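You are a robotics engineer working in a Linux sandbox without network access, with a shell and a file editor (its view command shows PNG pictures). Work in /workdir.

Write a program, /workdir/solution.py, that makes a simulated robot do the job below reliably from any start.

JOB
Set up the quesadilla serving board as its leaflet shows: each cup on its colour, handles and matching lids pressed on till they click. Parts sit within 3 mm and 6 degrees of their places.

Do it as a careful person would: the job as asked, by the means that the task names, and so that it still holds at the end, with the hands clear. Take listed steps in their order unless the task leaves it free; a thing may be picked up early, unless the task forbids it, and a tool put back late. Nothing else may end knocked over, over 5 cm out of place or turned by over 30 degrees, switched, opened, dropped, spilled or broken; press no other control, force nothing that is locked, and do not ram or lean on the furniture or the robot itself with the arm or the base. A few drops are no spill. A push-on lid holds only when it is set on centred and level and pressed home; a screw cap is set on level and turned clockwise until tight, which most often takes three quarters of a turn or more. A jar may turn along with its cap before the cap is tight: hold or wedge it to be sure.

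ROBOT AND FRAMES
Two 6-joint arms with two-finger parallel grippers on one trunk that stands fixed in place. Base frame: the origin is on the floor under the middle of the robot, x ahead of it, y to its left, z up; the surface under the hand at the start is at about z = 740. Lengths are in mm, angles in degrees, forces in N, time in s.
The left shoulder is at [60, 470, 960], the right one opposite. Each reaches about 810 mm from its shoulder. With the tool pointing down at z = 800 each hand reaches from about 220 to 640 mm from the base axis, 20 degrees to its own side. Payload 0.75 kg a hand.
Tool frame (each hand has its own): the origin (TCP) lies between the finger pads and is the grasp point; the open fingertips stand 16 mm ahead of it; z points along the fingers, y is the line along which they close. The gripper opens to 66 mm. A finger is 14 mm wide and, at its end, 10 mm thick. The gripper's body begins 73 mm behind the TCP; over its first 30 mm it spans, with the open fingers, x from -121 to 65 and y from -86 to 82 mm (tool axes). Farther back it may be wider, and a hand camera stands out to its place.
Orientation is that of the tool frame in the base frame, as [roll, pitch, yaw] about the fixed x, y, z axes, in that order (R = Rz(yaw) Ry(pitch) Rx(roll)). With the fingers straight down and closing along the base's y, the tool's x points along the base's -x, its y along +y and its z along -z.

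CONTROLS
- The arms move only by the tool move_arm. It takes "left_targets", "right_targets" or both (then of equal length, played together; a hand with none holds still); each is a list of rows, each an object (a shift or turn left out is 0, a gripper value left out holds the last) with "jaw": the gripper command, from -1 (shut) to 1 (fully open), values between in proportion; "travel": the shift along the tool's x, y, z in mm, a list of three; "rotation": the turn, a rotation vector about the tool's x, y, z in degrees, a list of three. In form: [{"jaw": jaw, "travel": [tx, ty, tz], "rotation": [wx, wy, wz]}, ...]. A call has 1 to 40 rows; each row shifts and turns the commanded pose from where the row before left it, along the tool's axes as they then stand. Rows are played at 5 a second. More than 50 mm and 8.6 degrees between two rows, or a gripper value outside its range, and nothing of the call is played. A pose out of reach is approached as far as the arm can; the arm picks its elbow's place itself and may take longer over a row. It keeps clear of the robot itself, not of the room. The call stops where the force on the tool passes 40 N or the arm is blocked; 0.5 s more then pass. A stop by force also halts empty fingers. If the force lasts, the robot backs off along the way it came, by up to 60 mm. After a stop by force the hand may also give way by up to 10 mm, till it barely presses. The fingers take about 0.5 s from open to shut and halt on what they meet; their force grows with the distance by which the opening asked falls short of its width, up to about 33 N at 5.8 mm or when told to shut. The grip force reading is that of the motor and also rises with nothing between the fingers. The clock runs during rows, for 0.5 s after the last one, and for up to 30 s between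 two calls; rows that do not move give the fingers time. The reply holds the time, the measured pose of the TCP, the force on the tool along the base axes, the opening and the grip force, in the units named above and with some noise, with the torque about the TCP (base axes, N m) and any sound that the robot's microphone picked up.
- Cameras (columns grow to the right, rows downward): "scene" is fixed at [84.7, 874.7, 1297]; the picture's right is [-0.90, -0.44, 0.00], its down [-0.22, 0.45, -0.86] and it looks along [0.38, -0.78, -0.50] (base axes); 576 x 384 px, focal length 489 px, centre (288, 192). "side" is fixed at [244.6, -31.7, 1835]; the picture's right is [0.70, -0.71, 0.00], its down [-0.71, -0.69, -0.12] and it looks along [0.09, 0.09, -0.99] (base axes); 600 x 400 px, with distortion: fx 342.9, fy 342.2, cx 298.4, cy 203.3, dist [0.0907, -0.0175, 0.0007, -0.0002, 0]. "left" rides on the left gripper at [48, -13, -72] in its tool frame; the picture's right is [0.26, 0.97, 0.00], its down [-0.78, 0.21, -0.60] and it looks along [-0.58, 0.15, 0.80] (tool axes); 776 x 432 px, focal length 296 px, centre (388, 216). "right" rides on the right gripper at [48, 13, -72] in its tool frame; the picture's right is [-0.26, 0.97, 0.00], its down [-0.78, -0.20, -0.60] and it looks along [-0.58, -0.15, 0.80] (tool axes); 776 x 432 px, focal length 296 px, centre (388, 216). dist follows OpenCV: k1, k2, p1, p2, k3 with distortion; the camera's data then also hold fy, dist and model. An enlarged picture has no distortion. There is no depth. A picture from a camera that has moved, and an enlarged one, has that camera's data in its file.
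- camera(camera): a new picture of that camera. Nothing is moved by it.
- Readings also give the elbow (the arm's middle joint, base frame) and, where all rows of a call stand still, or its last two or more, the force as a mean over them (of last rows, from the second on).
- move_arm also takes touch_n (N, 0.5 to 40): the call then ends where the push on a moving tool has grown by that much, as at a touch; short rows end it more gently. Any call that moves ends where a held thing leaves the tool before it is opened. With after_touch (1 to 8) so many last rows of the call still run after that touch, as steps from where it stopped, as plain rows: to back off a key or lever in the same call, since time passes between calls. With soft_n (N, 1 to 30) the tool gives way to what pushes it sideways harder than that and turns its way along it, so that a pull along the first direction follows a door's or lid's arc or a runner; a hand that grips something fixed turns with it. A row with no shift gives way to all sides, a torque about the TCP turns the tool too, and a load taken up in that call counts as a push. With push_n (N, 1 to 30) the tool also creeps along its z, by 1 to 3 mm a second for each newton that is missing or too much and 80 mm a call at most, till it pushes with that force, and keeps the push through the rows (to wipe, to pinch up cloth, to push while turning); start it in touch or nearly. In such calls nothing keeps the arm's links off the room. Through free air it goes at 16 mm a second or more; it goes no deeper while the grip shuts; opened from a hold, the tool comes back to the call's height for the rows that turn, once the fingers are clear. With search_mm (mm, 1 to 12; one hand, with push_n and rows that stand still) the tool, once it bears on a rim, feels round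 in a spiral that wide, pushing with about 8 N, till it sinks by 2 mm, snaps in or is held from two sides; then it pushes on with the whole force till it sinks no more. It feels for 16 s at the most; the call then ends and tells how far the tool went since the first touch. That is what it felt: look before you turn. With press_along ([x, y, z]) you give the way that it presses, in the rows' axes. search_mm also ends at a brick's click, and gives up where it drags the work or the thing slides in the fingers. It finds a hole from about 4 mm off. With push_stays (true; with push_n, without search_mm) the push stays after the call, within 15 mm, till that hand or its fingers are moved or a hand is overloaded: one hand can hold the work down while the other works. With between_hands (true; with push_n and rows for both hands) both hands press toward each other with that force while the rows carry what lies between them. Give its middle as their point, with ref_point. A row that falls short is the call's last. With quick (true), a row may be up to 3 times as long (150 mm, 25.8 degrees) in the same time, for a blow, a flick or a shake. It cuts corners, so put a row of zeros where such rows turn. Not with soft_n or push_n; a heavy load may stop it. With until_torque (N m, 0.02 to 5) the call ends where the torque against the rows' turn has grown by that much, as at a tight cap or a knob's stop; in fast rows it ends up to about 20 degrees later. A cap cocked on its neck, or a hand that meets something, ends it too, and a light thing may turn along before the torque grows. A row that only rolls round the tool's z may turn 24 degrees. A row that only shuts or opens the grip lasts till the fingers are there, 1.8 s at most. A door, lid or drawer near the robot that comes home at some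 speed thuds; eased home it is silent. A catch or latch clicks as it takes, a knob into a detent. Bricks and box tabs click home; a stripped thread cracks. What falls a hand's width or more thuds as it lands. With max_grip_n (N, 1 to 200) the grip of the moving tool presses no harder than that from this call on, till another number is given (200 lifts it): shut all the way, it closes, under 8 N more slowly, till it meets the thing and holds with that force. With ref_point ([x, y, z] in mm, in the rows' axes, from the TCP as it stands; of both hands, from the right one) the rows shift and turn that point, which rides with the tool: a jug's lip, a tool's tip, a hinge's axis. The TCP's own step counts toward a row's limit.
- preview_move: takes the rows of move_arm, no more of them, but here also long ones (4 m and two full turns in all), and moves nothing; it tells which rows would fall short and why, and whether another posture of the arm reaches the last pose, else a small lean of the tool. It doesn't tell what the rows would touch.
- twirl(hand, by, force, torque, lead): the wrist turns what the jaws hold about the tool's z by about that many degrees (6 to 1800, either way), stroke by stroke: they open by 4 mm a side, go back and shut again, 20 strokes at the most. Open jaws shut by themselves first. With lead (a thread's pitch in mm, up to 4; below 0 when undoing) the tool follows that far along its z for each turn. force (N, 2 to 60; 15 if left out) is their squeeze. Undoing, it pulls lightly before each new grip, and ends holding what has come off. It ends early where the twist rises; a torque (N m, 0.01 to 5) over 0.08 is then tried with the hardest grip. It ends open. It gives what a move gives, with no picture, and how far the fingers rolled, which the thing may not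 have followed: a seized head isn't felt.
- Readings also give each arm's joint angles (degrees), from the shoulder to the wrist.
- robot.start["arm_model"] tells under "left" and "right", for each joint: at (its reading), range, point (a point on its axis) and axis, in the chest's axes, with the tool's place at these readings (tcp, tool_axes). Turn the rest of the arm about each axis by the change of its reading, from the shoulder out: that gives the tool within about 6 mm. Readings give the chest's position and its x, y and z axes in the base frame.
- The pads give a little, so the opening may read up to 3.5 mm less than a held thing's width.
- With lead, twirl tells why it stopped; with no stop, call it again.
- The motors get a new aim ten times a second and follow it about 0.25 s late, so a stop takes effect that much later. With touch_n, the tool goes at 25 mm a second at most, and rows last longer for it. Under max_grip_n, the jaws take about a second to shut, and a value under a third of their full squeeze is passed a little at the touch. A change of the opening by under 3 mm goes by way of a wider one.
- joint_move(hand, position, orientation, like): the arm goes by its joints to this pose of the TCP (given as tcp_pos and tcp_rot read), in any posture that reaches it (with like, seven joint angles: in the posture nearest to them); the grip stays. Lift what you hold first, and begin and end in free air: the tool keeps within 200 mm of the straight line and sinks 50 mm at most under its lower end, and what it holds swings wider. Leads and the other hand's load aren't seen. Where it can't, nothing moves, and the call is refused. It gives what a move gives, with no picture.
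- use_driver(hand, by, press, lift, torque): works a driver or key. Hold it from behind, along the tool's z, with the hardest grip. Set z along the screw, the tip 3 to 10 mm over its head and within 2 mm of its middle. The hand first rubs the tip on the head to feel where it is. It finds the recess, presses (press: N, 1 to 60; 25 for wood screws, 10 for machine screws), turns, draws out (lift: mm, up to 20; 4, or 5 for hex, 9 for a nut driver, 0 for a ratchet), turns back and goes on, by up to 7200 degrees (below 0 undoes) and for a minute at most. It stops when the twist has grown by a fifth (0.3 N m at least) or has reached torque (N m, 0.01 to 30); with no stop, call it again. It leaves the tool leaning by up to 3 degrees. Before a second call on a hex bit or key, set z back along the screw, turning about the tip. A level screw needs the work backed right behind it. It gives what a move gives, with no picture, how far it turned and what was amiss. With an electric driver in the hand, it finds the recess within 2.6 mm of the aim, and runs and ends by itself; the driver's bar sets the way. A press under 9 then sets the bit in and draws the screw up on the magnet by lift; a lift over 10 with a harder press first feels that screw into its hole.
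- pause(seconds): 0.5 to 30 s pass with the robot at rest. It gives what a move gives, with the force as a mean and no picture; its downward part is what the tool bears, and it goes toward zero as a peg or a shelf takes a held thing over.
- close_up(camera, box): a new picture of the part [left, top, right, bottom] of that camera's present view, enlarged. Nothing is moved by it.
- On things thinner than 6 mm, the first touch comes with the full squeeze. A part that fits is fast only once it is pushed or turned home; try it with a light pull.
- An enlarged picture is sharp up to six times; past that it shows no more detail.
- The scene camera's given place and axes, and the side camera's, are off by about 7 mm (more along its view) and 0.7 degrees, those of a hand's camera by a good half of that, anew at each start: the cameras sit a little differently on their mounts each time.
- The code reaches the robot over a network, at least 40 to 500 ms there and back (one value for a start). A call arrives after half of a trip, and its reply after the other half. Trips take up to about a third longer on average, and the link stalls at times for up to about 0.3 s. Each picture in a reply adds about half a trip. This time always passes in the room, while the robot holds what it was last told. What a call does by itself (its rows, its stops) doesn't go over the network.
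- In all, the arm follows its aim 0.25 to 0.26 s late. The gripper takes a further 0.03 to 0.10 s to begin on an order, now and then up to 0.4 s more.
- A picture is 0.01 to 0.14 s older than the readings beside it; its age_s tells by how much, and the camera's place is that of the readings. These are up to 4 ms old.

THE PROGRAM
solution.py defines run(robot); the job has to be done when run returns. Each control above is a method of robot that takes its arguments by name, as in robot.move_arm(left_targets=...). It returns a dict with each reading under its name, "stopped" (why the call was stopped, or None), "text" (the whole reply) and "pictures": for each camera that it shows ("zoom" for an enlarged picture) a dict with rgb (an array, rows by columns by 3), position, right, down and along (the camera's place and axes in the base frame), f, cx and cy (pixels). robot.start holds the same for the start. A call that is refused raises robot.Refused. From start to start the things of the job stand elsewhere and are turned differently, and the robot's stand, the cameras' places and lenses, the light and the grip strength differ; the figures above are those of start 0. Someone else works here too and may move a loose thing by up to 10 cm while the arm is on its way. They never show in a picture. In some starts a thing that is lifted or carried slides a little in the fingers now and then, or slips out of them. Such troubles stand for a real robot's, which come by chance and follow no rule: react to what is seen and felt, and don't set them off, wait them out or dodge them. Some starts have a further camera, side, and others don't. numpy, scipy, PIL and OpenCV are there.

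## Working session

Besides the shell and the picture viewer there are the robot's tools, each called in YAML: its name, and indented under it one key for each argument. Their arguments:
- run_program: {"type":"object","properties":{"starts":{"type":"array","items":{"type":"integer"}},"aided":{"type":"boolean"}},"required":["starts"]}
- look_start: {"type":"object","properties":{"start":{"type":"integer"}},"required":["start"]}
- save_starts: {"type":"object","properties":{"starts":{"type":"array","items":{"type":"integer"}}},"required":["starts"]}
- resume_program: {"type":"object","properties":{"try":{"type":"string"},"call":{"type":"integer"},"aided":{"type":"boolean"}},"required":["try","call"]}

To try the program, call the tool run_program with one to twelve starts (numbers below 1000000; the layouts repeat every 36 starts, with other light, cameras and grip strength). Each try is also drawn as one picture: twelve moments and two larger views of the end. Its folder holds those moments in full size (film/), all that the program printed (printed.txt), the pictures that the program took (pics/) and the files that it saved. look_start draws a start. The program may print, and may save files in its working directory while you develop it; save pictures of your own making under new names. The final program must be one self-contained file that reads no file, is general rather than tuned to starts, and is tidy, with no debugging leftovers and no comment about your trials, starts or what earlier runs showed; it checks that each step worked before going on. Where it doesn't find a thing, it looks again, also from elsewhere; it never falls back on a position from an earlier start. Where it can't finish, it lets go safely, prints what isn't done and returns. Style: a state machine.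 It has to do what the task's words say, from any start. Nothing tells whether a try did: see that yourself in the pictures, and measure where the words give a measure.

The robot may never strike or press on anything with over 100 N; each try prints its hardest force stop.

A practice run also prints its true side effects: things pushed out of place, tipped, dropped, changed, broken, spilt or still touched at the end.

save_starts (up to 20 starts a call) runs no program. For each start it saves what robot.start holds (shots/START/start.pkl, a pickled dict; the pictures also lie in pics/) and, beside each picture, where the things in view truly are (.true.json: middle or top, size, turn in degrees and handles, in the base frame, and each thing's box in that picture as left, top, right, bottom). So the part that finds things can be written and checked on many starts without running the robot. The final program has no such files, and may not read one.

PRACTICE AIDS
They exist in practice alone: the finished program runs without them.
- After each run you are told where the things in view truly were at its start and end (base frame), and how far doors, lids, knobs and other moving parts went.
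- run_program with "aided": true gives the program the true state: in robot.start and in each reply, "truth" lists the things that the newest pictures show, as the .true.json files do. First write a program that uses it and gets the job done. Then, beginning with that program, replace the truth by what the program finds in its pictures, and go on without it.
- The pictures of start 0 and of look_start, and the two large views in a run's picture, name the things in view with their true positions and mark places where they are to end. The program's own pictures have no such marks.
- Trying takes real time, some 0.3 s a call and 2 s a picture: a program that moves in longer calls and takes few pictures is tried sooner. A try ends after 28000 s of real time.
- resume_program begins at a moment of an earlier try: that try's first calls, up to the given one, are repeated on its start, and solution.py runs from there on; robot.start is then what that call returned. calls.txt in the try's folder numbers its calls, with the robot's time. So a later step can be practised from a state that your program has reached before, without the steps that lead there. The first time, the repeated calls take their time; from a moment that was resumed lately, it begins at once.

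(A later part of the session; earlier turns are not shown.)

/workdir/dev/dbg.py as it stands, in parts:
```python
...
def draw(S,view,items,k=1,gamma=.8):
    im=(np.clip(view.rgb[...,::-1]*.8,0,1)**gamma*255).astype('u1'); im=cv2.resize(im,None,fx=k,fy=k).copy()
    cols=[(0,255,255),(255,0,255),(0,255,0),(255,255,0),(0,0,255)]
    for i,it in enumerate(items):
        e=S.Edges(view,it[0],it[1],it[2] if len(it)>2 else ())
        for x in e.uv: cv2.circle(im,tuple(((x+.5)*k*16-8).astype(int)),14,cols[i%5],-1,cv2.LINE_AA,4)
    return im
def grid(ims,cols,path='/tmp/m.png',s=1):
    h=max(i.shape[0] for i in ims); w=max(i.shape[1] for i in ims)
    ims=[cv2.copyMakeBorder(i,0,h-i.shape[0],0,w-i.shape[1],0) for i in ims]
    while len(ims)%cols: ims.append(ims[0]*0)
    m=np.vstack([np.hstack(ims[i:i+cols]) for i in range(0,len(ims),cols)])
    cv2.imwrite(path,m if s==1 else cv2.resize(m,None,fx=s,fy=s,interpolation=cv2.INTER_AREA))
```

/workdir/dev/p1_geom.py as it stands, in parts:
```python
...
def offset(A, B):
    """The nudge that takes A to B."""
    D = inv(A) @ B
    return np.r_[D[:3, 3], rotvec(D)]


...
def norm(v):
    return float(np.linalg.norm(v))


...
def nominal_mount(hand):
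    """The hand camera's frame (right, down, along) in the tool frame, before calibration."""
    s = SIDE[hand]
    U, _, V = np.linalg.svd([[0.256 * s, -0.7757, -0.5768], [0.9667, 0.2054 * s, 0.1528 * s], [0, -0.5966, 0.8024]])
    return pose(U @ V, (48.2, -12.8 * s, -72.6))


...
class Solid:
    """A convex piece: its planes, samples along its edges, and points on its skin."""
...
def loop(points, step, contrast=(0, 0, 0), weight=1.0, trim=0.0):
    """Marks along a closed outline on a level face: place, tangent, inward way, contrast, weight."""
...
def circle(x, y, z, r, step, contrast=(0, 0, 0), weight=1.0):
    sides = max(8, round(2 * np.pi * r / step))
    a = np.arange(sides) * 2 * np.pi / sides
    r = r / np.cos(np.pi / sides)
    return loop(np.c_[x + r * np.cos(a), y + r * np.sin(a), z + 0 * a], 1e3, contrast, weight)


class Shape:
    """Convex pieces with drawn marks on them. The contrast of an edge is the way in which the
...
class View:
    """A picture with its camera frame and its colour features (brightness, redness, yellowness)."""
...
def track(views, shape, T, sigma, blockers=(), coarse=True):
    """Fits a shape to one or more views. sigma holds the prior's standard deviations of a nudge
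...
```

View /tmp/m.png

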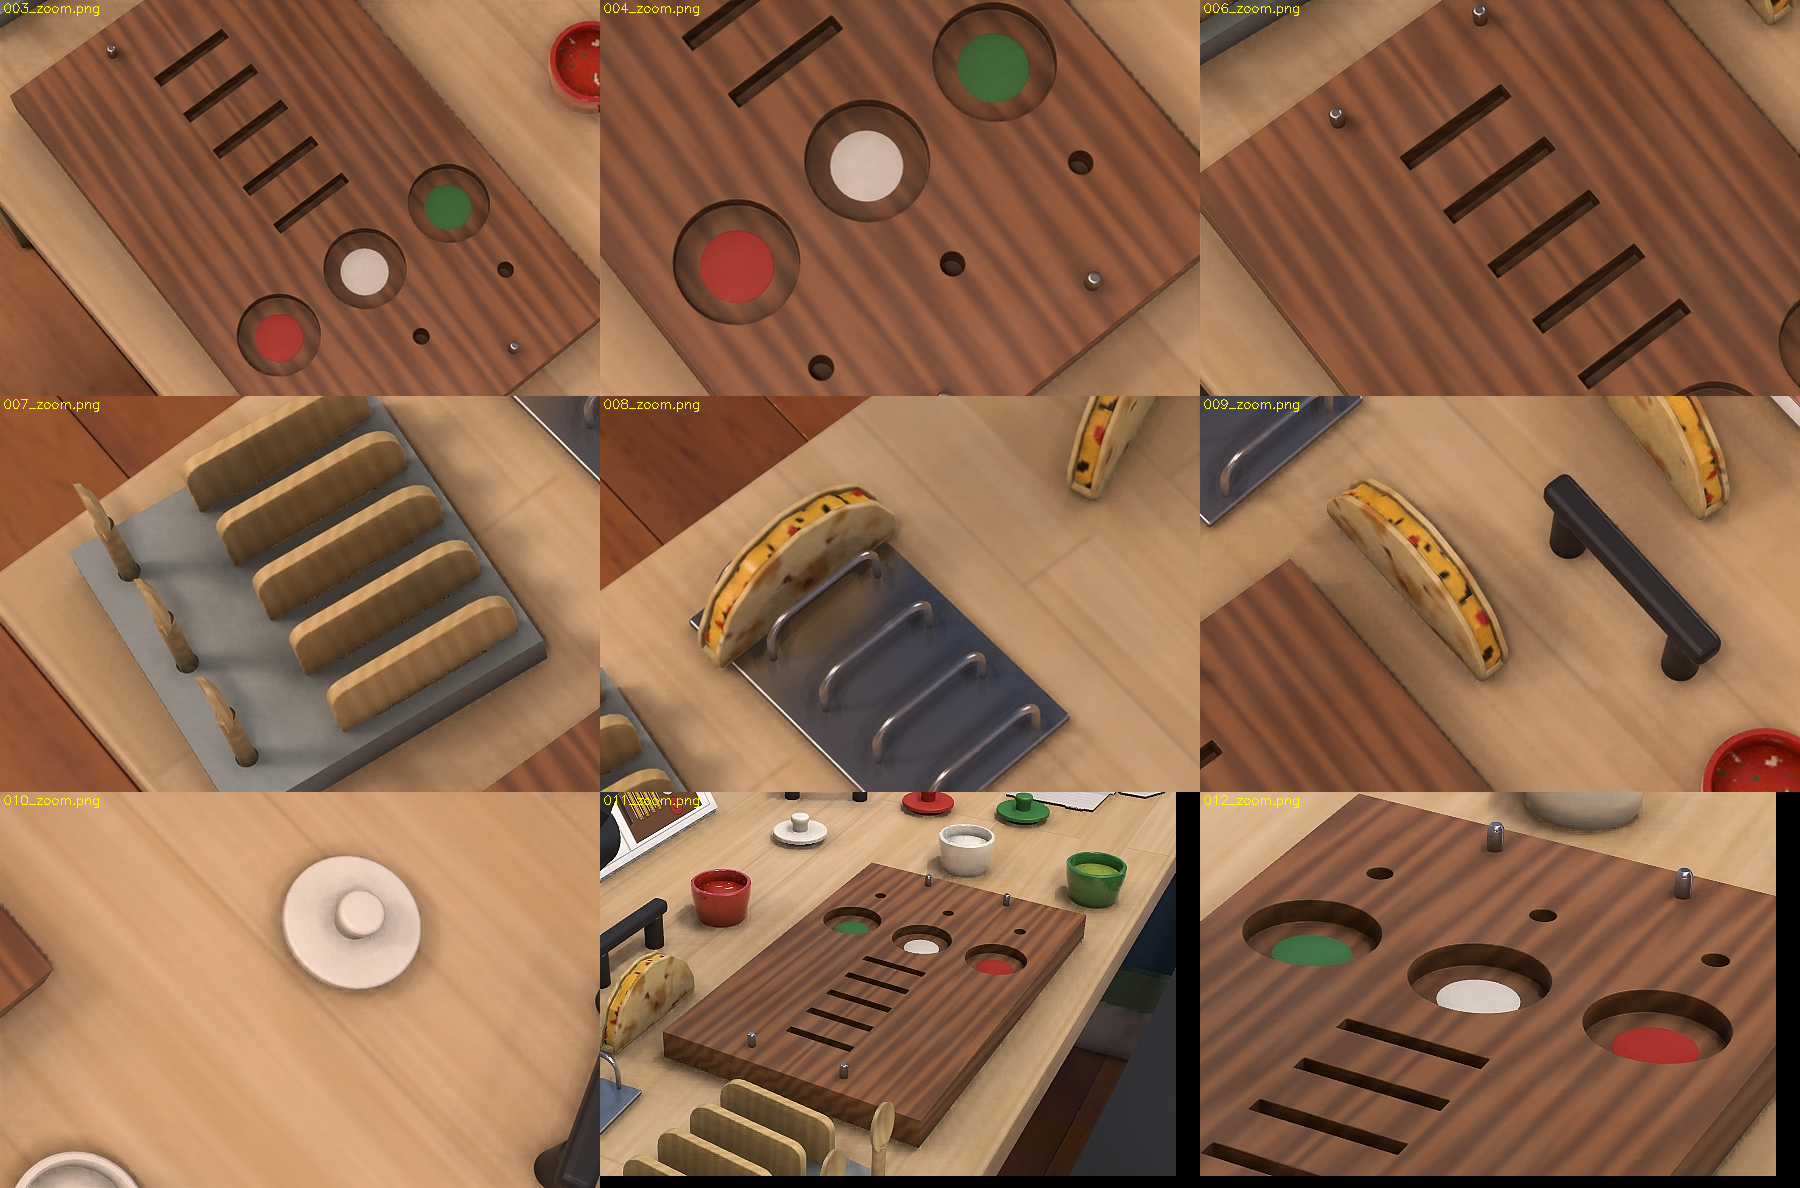

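View /tmp/m2.png

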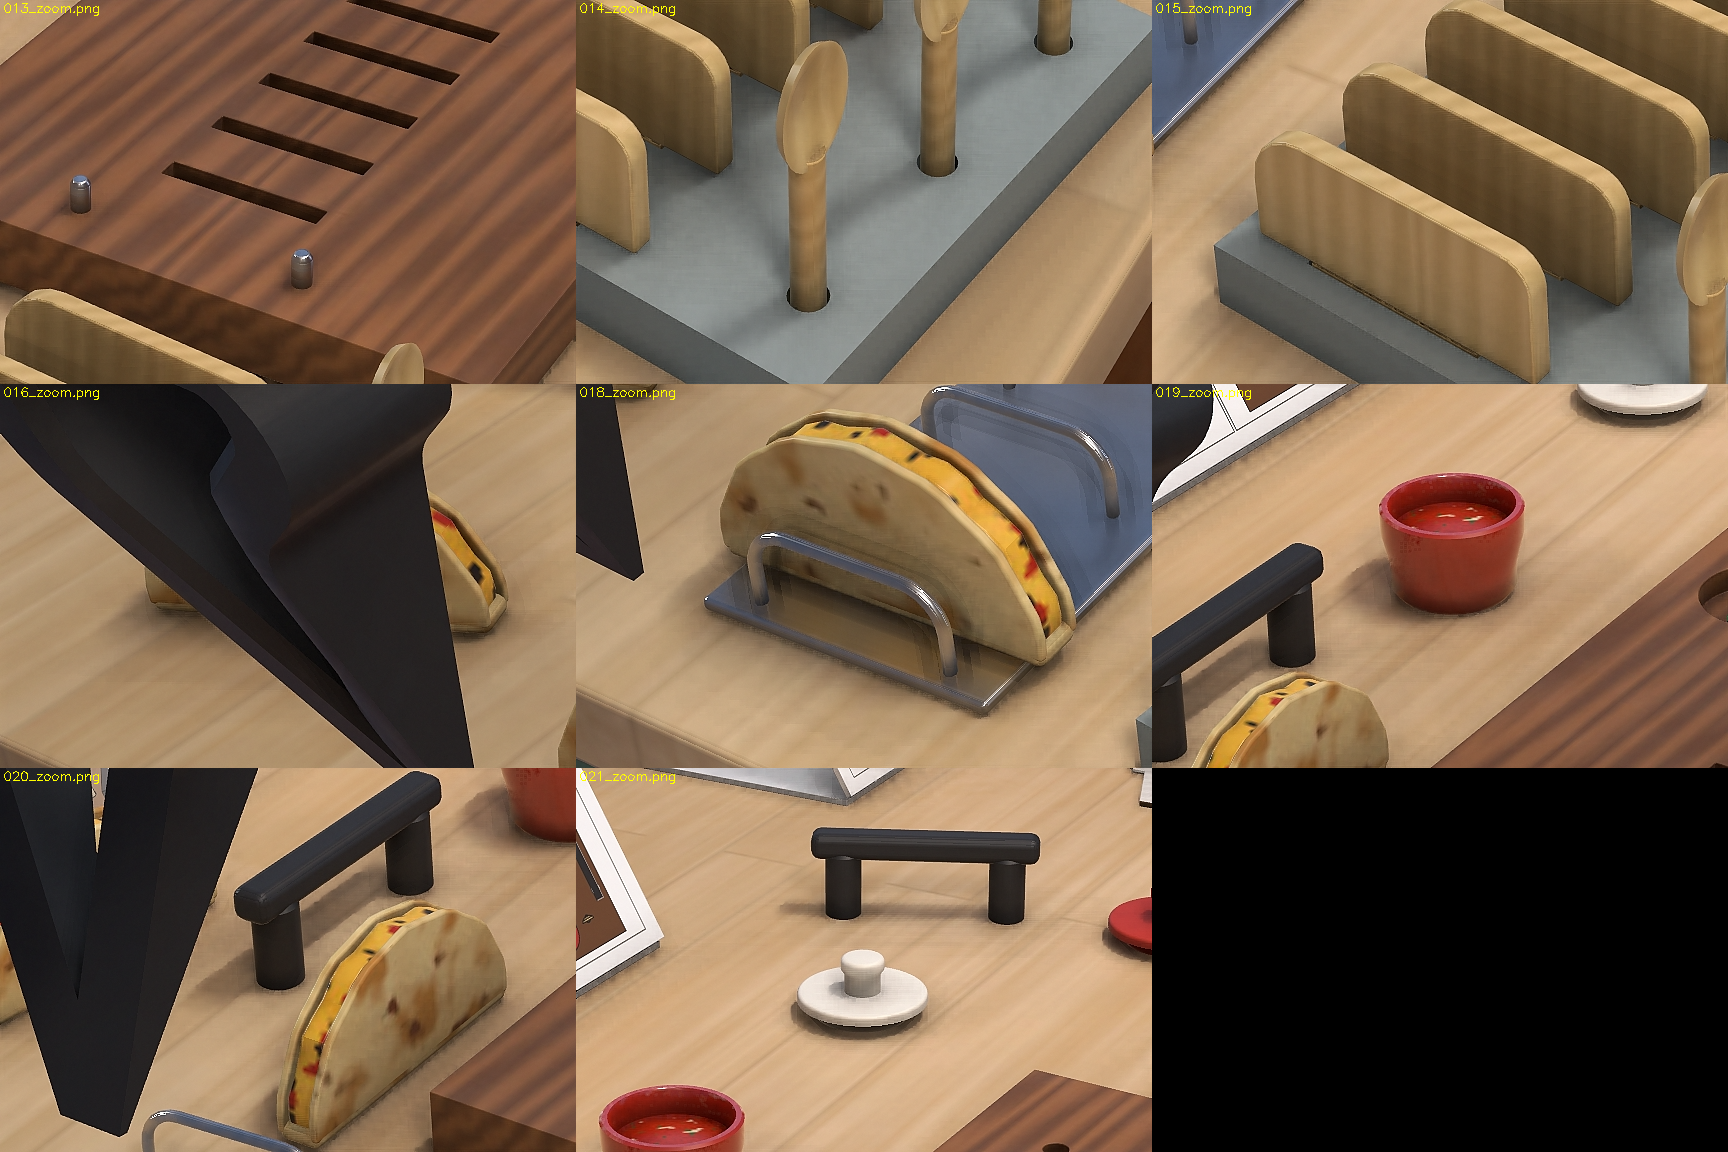

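```bash
cd /workdir; python -c "
import pickle,cv2,numpy as np,sys
sys.path.insert(0,'dev'); import dbg
d=pickle.load(open('runs/005_start4/cal.pkl','rb'))['data']
print(len(d))
dbg.grid([d[i][3]['rgb'][...,::-1] for i in (0,5,11,18,27,33,41,52,60)],3,'/tmp/m.png',.8)
o=pickle.load(open('runs/007_start4/out.pkl','rb'))
dbg.grid([o['fing'][i][k]['rgb'][...,::-1] for i in (0,3,5) for k in (2,3)],2,'/tmp/m2.png',1)
"; cat solution.py | head -70
```

```text
64
import sys; sys.path.insert(0,'/workdir/dev')
from base import *
np.set_printoptions(suppress=True,precision=2,linewidth=220)
def run(robot):
    h='left'; a=Arm(robot,h); A=Arm(robot,'right'); A.go(pose(DOWN,[330,-430,1030])); out={}
    sc=robot.start['pictures']['scene']
    def proj(p,X):
        d=np.array(X)-p['position']; z=d@p['along']; return p['cx']+p['f']*d@p['right']/z, p['cy']+p['f']*d@p['down']/z
    def at(X,k):
        u,v=proj(sc,X); h,w=sc['rgb'].shape[:2]
        u=min(max(u,w/2/k),w-w/2/k); v=min(max(v,h/2/k),h-h/2/k)
        return robot.close_up(camera='scene',box=[int(b) for b in (u-w/2/k,v-h/2/k,u+w/2/k,v+h/2/k)])['pictures']['zoom']
    out['side']=[]
    P=[380,60,900]; d=np.array(P)-sc['position']; az=np.degrees(np.arctan2(d[1],d[0]))
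    for yaw in (az,az+90):
        r=a.go(pose(Rz(yaw)@DOWN,P)); 
        out['side'].append((a.log[-1],at(np.array(P)+[0,0,90],1.7),at(np.array(P)+[0,0,25],5)))
    out['fing']=[]
    for arm,P in ((a,[380,100,850]),(A,[420,-330,830])):
        arm.go(pose(DOWN,P))
        for jaw in (1,.5,0,-.5,-.8,-1):
            r=arm.play([{'jaw':jaw}]+[{}]*4)
            out['fing'].append((arm.hand,r[arm.hand+'_opening'],robot.camera(camera=arm.hand)['pictures'][arm.hand],robot.close_up(camera=arm.hand,box=[259,96,517,240])['pictures']['zoom']))
    a.go(pose(DOWN,[330,430,1030]))
    out['press']=[]
    for arm,h,P in ((A,'right',[350,-230,790]),(A,'right',[480,-60,790])):
        if P[1]==-60: P=[440,-30,810]
        arm.go(pose(DOWN,np.array(P)+[0,0,40]))
        r=robot.joint_move(hand=h,position=[P[0],P[1],P[2]],orientation=[180,0,180]); arm.cmd=pose(DOWN,P)
        for dz in (15,25,30,35,40,45,50,60,70,80,60,40,20,0):
            T=pose(DOWN,np.array(P)-[0,0,dz]); r=arm.go(T,2,mm=5); M=read_pose(r,h)
            print(dz,M[:3,3]-[P[0],P[1],0],rotvec(M[:3,:3]@DOWN.T),ik(h,M)[0]-ik(h,T)[0],r[h+'_mean force'],r[h+'_ft_torque'])
            out['press'].append(arm.log[-1])
            if r['stopped']: print(r['text']); break
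        arm.go(pose(DOWN,np.array(P)+[0,0,60]))
    pickle.dump(out,open('out.pkl','wb'))Traceback (most recent call last):
  File "<string>", line 6, in <module>
    dbg.grid([d[i][3]['rgb'][...,::-1] for i in (0,5,11,18,27,33,41,52,60)],3,'/tmp/m.png',.8)
              ~~~~^^^
KeyError: 3
```

View /tmp/m.png

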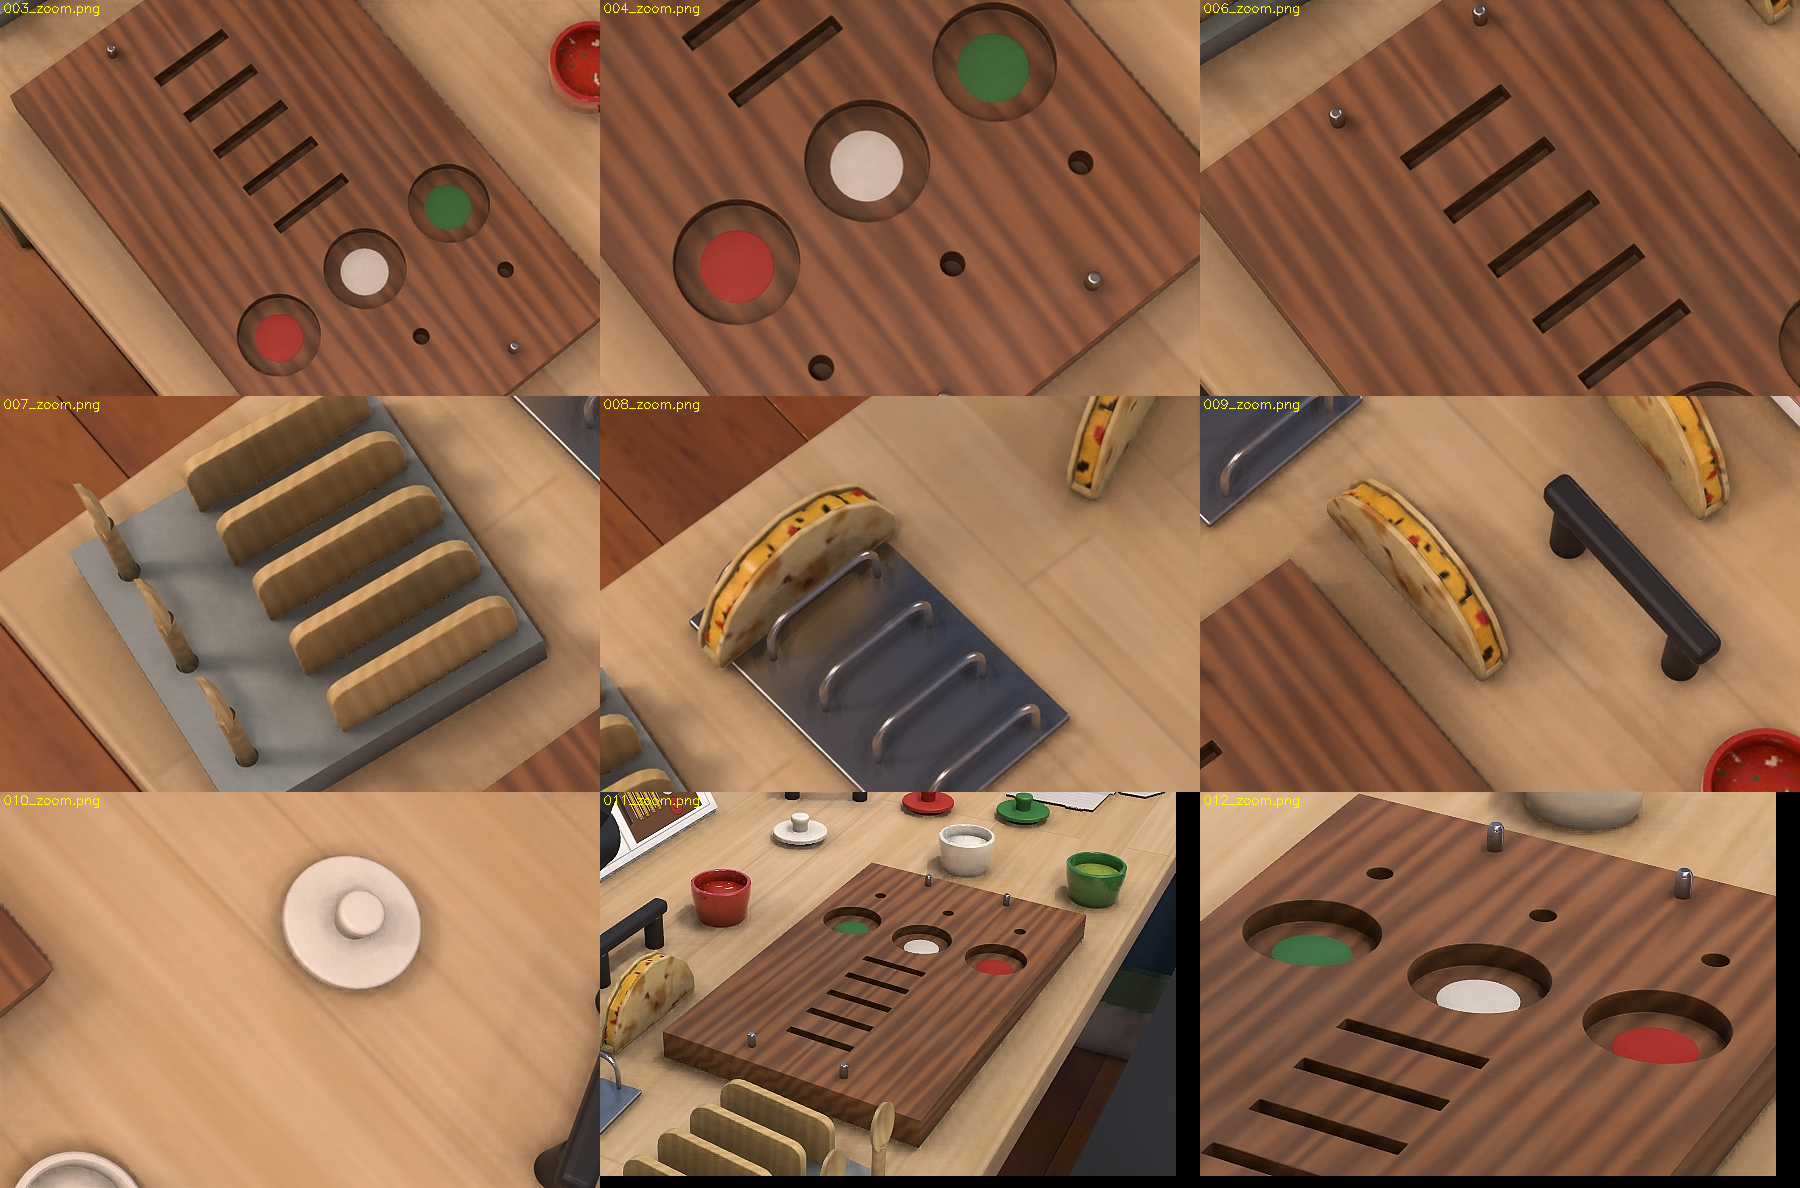

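View /tmp/m2.png

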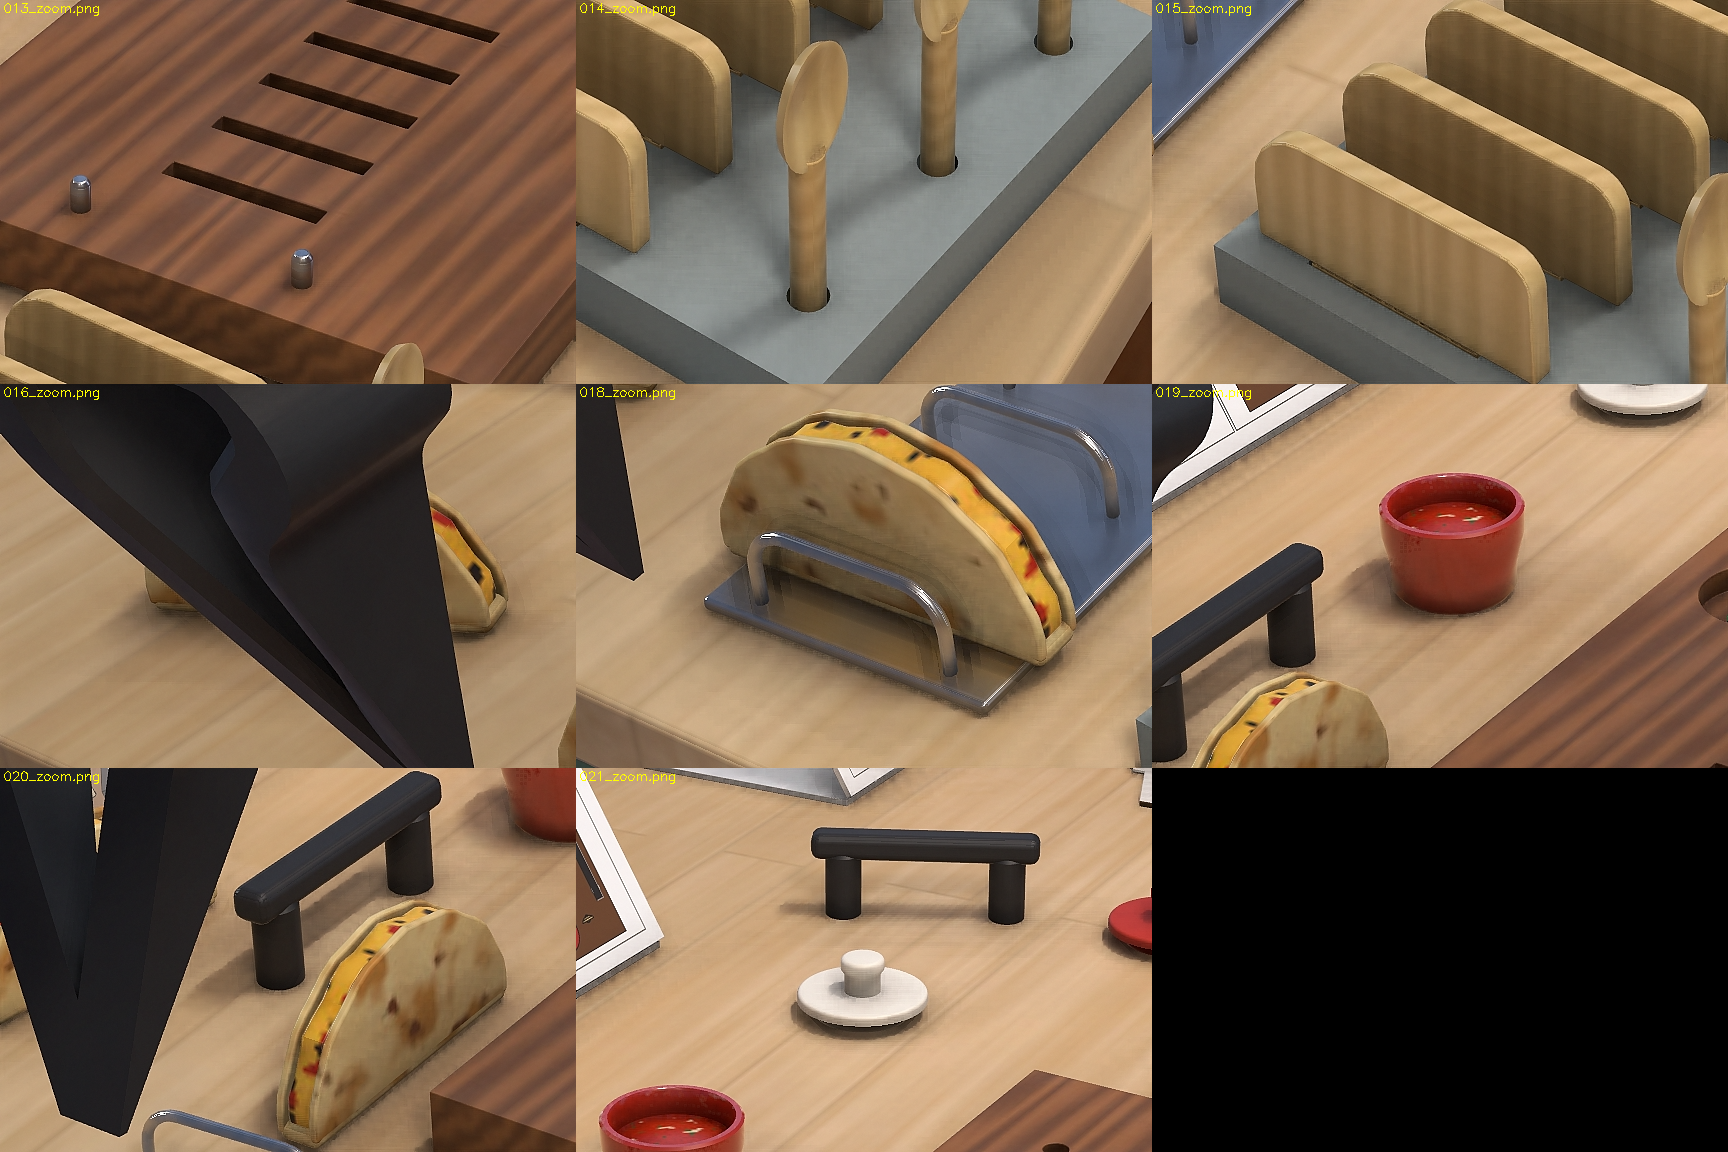

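```bash
cd /workdir; python -c "
import pickle,cv2,numpy as np,sys
sys.path.insert(0,'dev'); import dbg
d=pickle.load(open('runs/005_start4/cal.pkl','rb'))['data']
print(len(d), d[0].keys())
dbg.grid([d[i]['pic']['rgb'][...,::-1] for i in (0,5,11,18,27,33,41,52,60)],3,'/tmp/m.png',.6)
o=pickle.load(open('runs/007_start4/out.pkl','rb'))
dbg.grid([o['fing'][i][k]['rgb'][...,::-1] for i in (0,3,5) for k in (2,3)],2,'/tmp/m2.png',.8)
"; ls /tmp/*.pkl /tmp/*.py
```

```text
64 dict_keys(['hand', 'cmd', 'r', 'pic'])
/tmp/005_start14.pkl
/tmp/005_start4.pkl
/tmp/005_start6.pkl
/tmp/a.py
/tmp/b.py
/tmp/c.py
/tmp/mont.py
```

View /tmp/m.png

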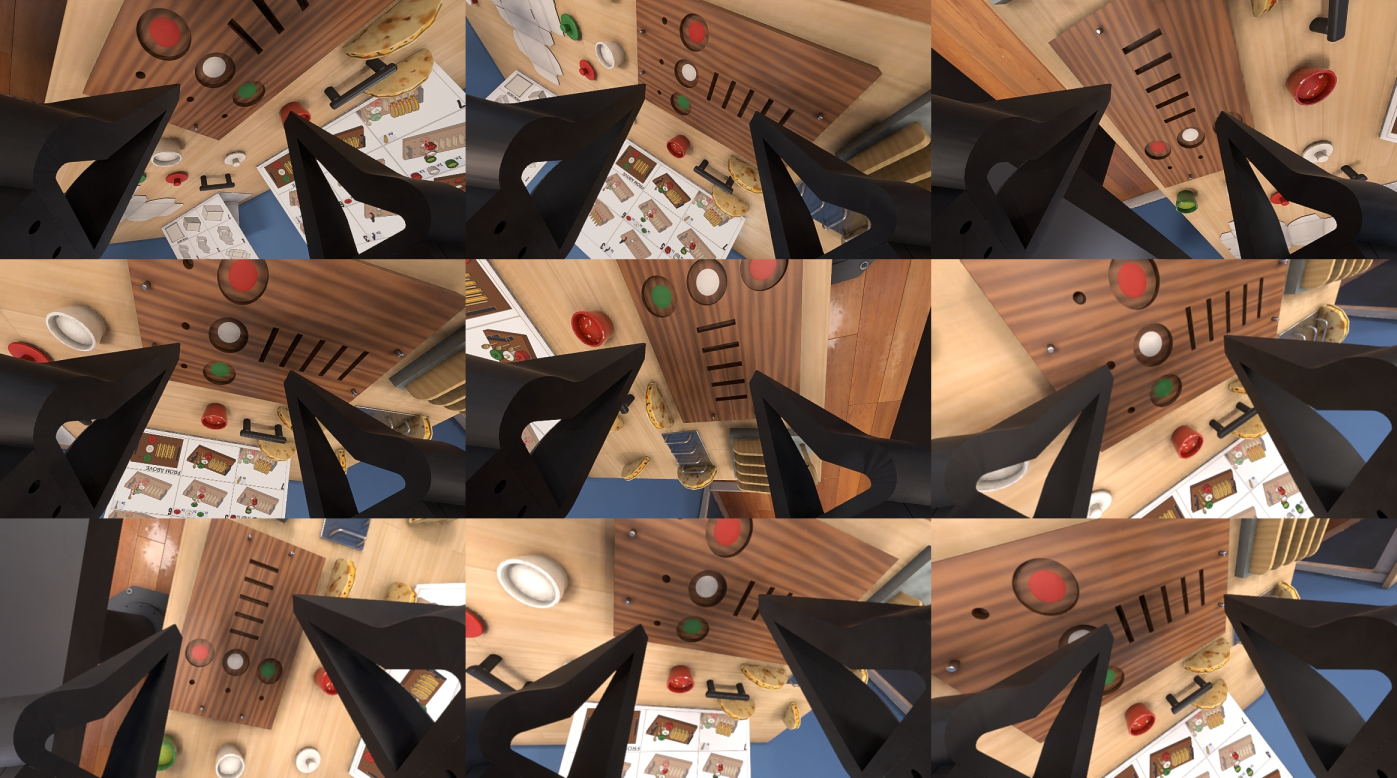

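View /tmp/m2.png

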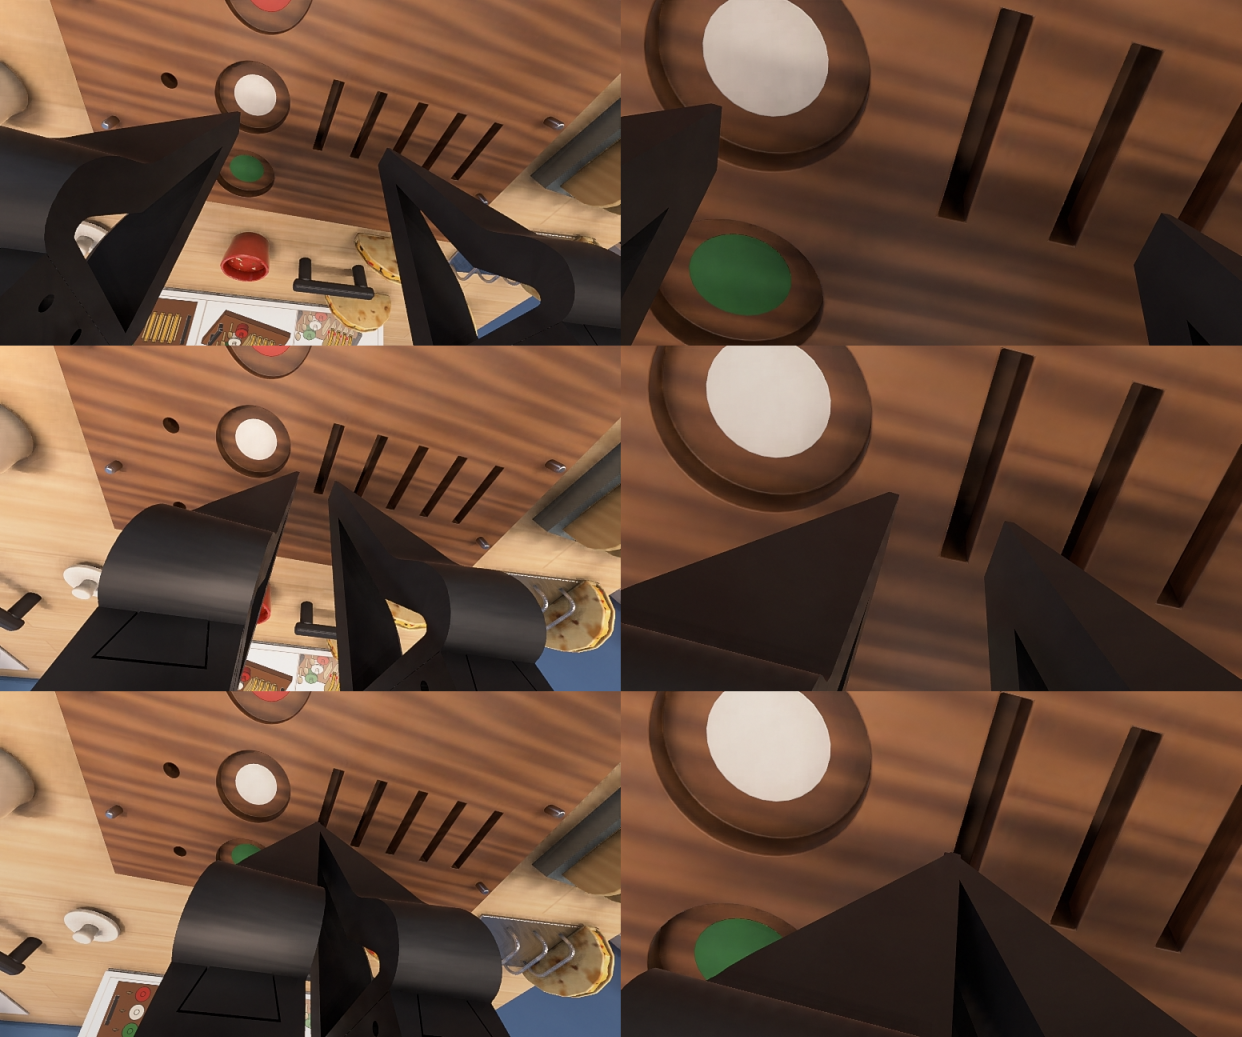

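```bash
cd /workdir; cat > dev/p2_shapes.py <<'EOF'


# ---------------------------------------------------------------- the things of the job

TABLE_Z, BOARD_Z = 740.0, 764.0
SLOTS = [-112.0 + 29 * k for k in range(5)]
WELL_U, HOLE_U, PEG_U, PEG_V = 54.0, 105.0, 143.0, 36.0
LANES = {"red": -63.0, "white": 0.0, "green": 63.0}
DARKER = (-1, 0, 0)
TINT = {"red": (0, 1, 0), "white": (0.7, -0.5, -0.5), "green": (0, -1, 0)}


def rectangle(x0, x1, y0, y1, z=0.0):
    return [(x0, y0, z), (x1, y0, z), (x1, y1, z), (x0, y1, z)]


class BoardShape(Shape):
    """The board, with its origin in the middle of its top and x toward the wells."""

    def __init__(self):
        marks = [loop(rectangle(u - 3.6, u + 3.6, -25.6, 25.6), 3, DARKER, trim=1) for u in SLOTS]
        for colour, v in LANES.items():
            marks += [circle(WELL_U, v, -9.6, 14, 3, TINT[colour]), circle(WELL_U, v, 0, 24, 4, DARKER, 0.4),
                      circle(HOLE_U, v, 0, 4.8, 2, DARKER)]
        marks.append(loop(rectangle(-160, 160, -100, 100), 6, (0, 0, 0), 0.5, trim=2))
        super().__init__([Solid(box(-160, 160, -100, 100, -24, 0), drawn=False)], marks)

    def seen_marks(self, eye):
        place, inward = self.marks[:, :3], self.marks[:, 6:9]
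        at_top = place + (eye - place) * (place[:, 2:] / (place[:, 2:] - eye[2]))
        sunk = (place[:, 2] < 0) & (np.linalg.norm((at_top - place - 14 * inward)[:, :2], axis=1) > 22.5)
        facing = ((eye - place) * inward).sum(1) < 0
        near_rim = (self.marks[:, 12] == 0.4) & facing & False
        near_side = (self.marks[:, 12] == 0.5) & facing
        return self.marks[~(sunk | near_rim | near_side)]


FINGER = dict(x0=8.5, x1=-1.3, z0=16.4, t0=1.0, xn=17.5, xf=-20.0, yi=5.3, yo=19.0, xk=-4.0, zk=8.0, y0=0.0)


def finger_pieces(g=FINGER):
    """One finger; y runs outward from half the opening."""
    yk = g['y0'] + (g['yi'] - g['y0']) * (g['z0'] - g['zk']) / (g['z0'] + 36)
    wedge = [(x, y, g['z0']) for x in (g['x0'], g['x1']) for y in (g['y0'], g['y0'] + g['t0'])]
    wedge += [(x, y, -36) for x in (g['xn'], g['xf']) for y in (g['yi'], g['yo'])]
    wedge += [(g['xk'], yk, g['zk'])]
    root = [(x, y, z) for x, z, y0, y1 in ((17.5, -36, 5, 19), (-20, -36, 5, 19), (23, -46, 6, 23), (26, -58, 7, 25), (24, -75, 7, 27), (-30, -55, 7, 25), (-30, -75, 7, 27))
            for y in (y0, y1)]
    return np.array(wedge, float), np.array(root, float)


def fingers(opening, g=FINGER):
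    wedge, root = finger_pieces(g)
    solids = []
    for side in (1, -1):
        solids += [Solid((piece + (0, opening / 2, 0)) * (1, side, 1), 1.0, piece is wedge) for piece in (wedge, root)]
    return Shape(solids, contrast=DARKER, crease=0)


BOARD = BoardShape()
EOF
cat > dev/build.py <<'EOF'
import glob,sys
src=''.join(open(f).read() for f in sorted(glob.glob('/workdir/dev/p[0-9]_*.py')))
open('/workdir/dev/sol.py','w').write(src)
if len(sys.argv)>1 and sys.argv[1]=='final': open('/workdir/solution.py','w').write(src)
print(len(src.splitlines()),'lines')
EOF
python dev/build.py; cat > /tmp/a.py <<'EOF'
import sys,pickle,time; sys.path.insert(0,'/workdir/dev')
import sol as S, dbg, numpy as np
np.set_printoptions(suppress=True,precision=2,linewidth=220)
o=pickle.load(open('/workdir/runs/007_start4/out.pkl','rb'))
ims=[]
for i in (0,3,5,6,9,11):
    h,op,p,z=o['fing'][i]
    v=S.View(p,S.nominal_mount(h)); sh=S.fingers(op)
    t=time.time(); f=S.track([v],sh,np.eye(4),[3.5]*3+[.35]*3); print(h,op,S.offset(np.eye(4),f.T),f.support,f.seen,time.time()-t)
    ims.append(dbg.draw(S,v,[(sh,f.T)],1))
dbg.grid(ims,2,s=1)
EOF
python /tmp/a.py
```

```text
455 lines
left 66.1 [-4.66  2.4   8.45  0.13 -0.05 -0.11] 0.5183200771205082 241.53737418160054 0.11278676986694336
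left 15.8 [-4.29  2.24  6.85 -0.01 -0.12  0.04] 0.44475830640936465 215.01994379525263 0.09311938285827637
left 0.1 [-0.7   2.07 -0.7   0.11 -0.4  -0.07] 0.18255739848594021 90.7570807482768 0.06643128395080566
right 66.0 [ 0.29  1.22  3.22 -0.07  0.03  0.06] 0.483803988780813 242.68611898654194 0.08823537826538086
right 17.0 [-0.24  1.03  5.01 -0.01 -0.07 -0.01] 0.5300752203207038 222.79076093206243 0.09542393684387207
right 0.1 [ 1.68  0.94  0.68 -0.08 -0.45  0.08] 0.19494304024719847 93.77438308631598 0.08072757720947266
```

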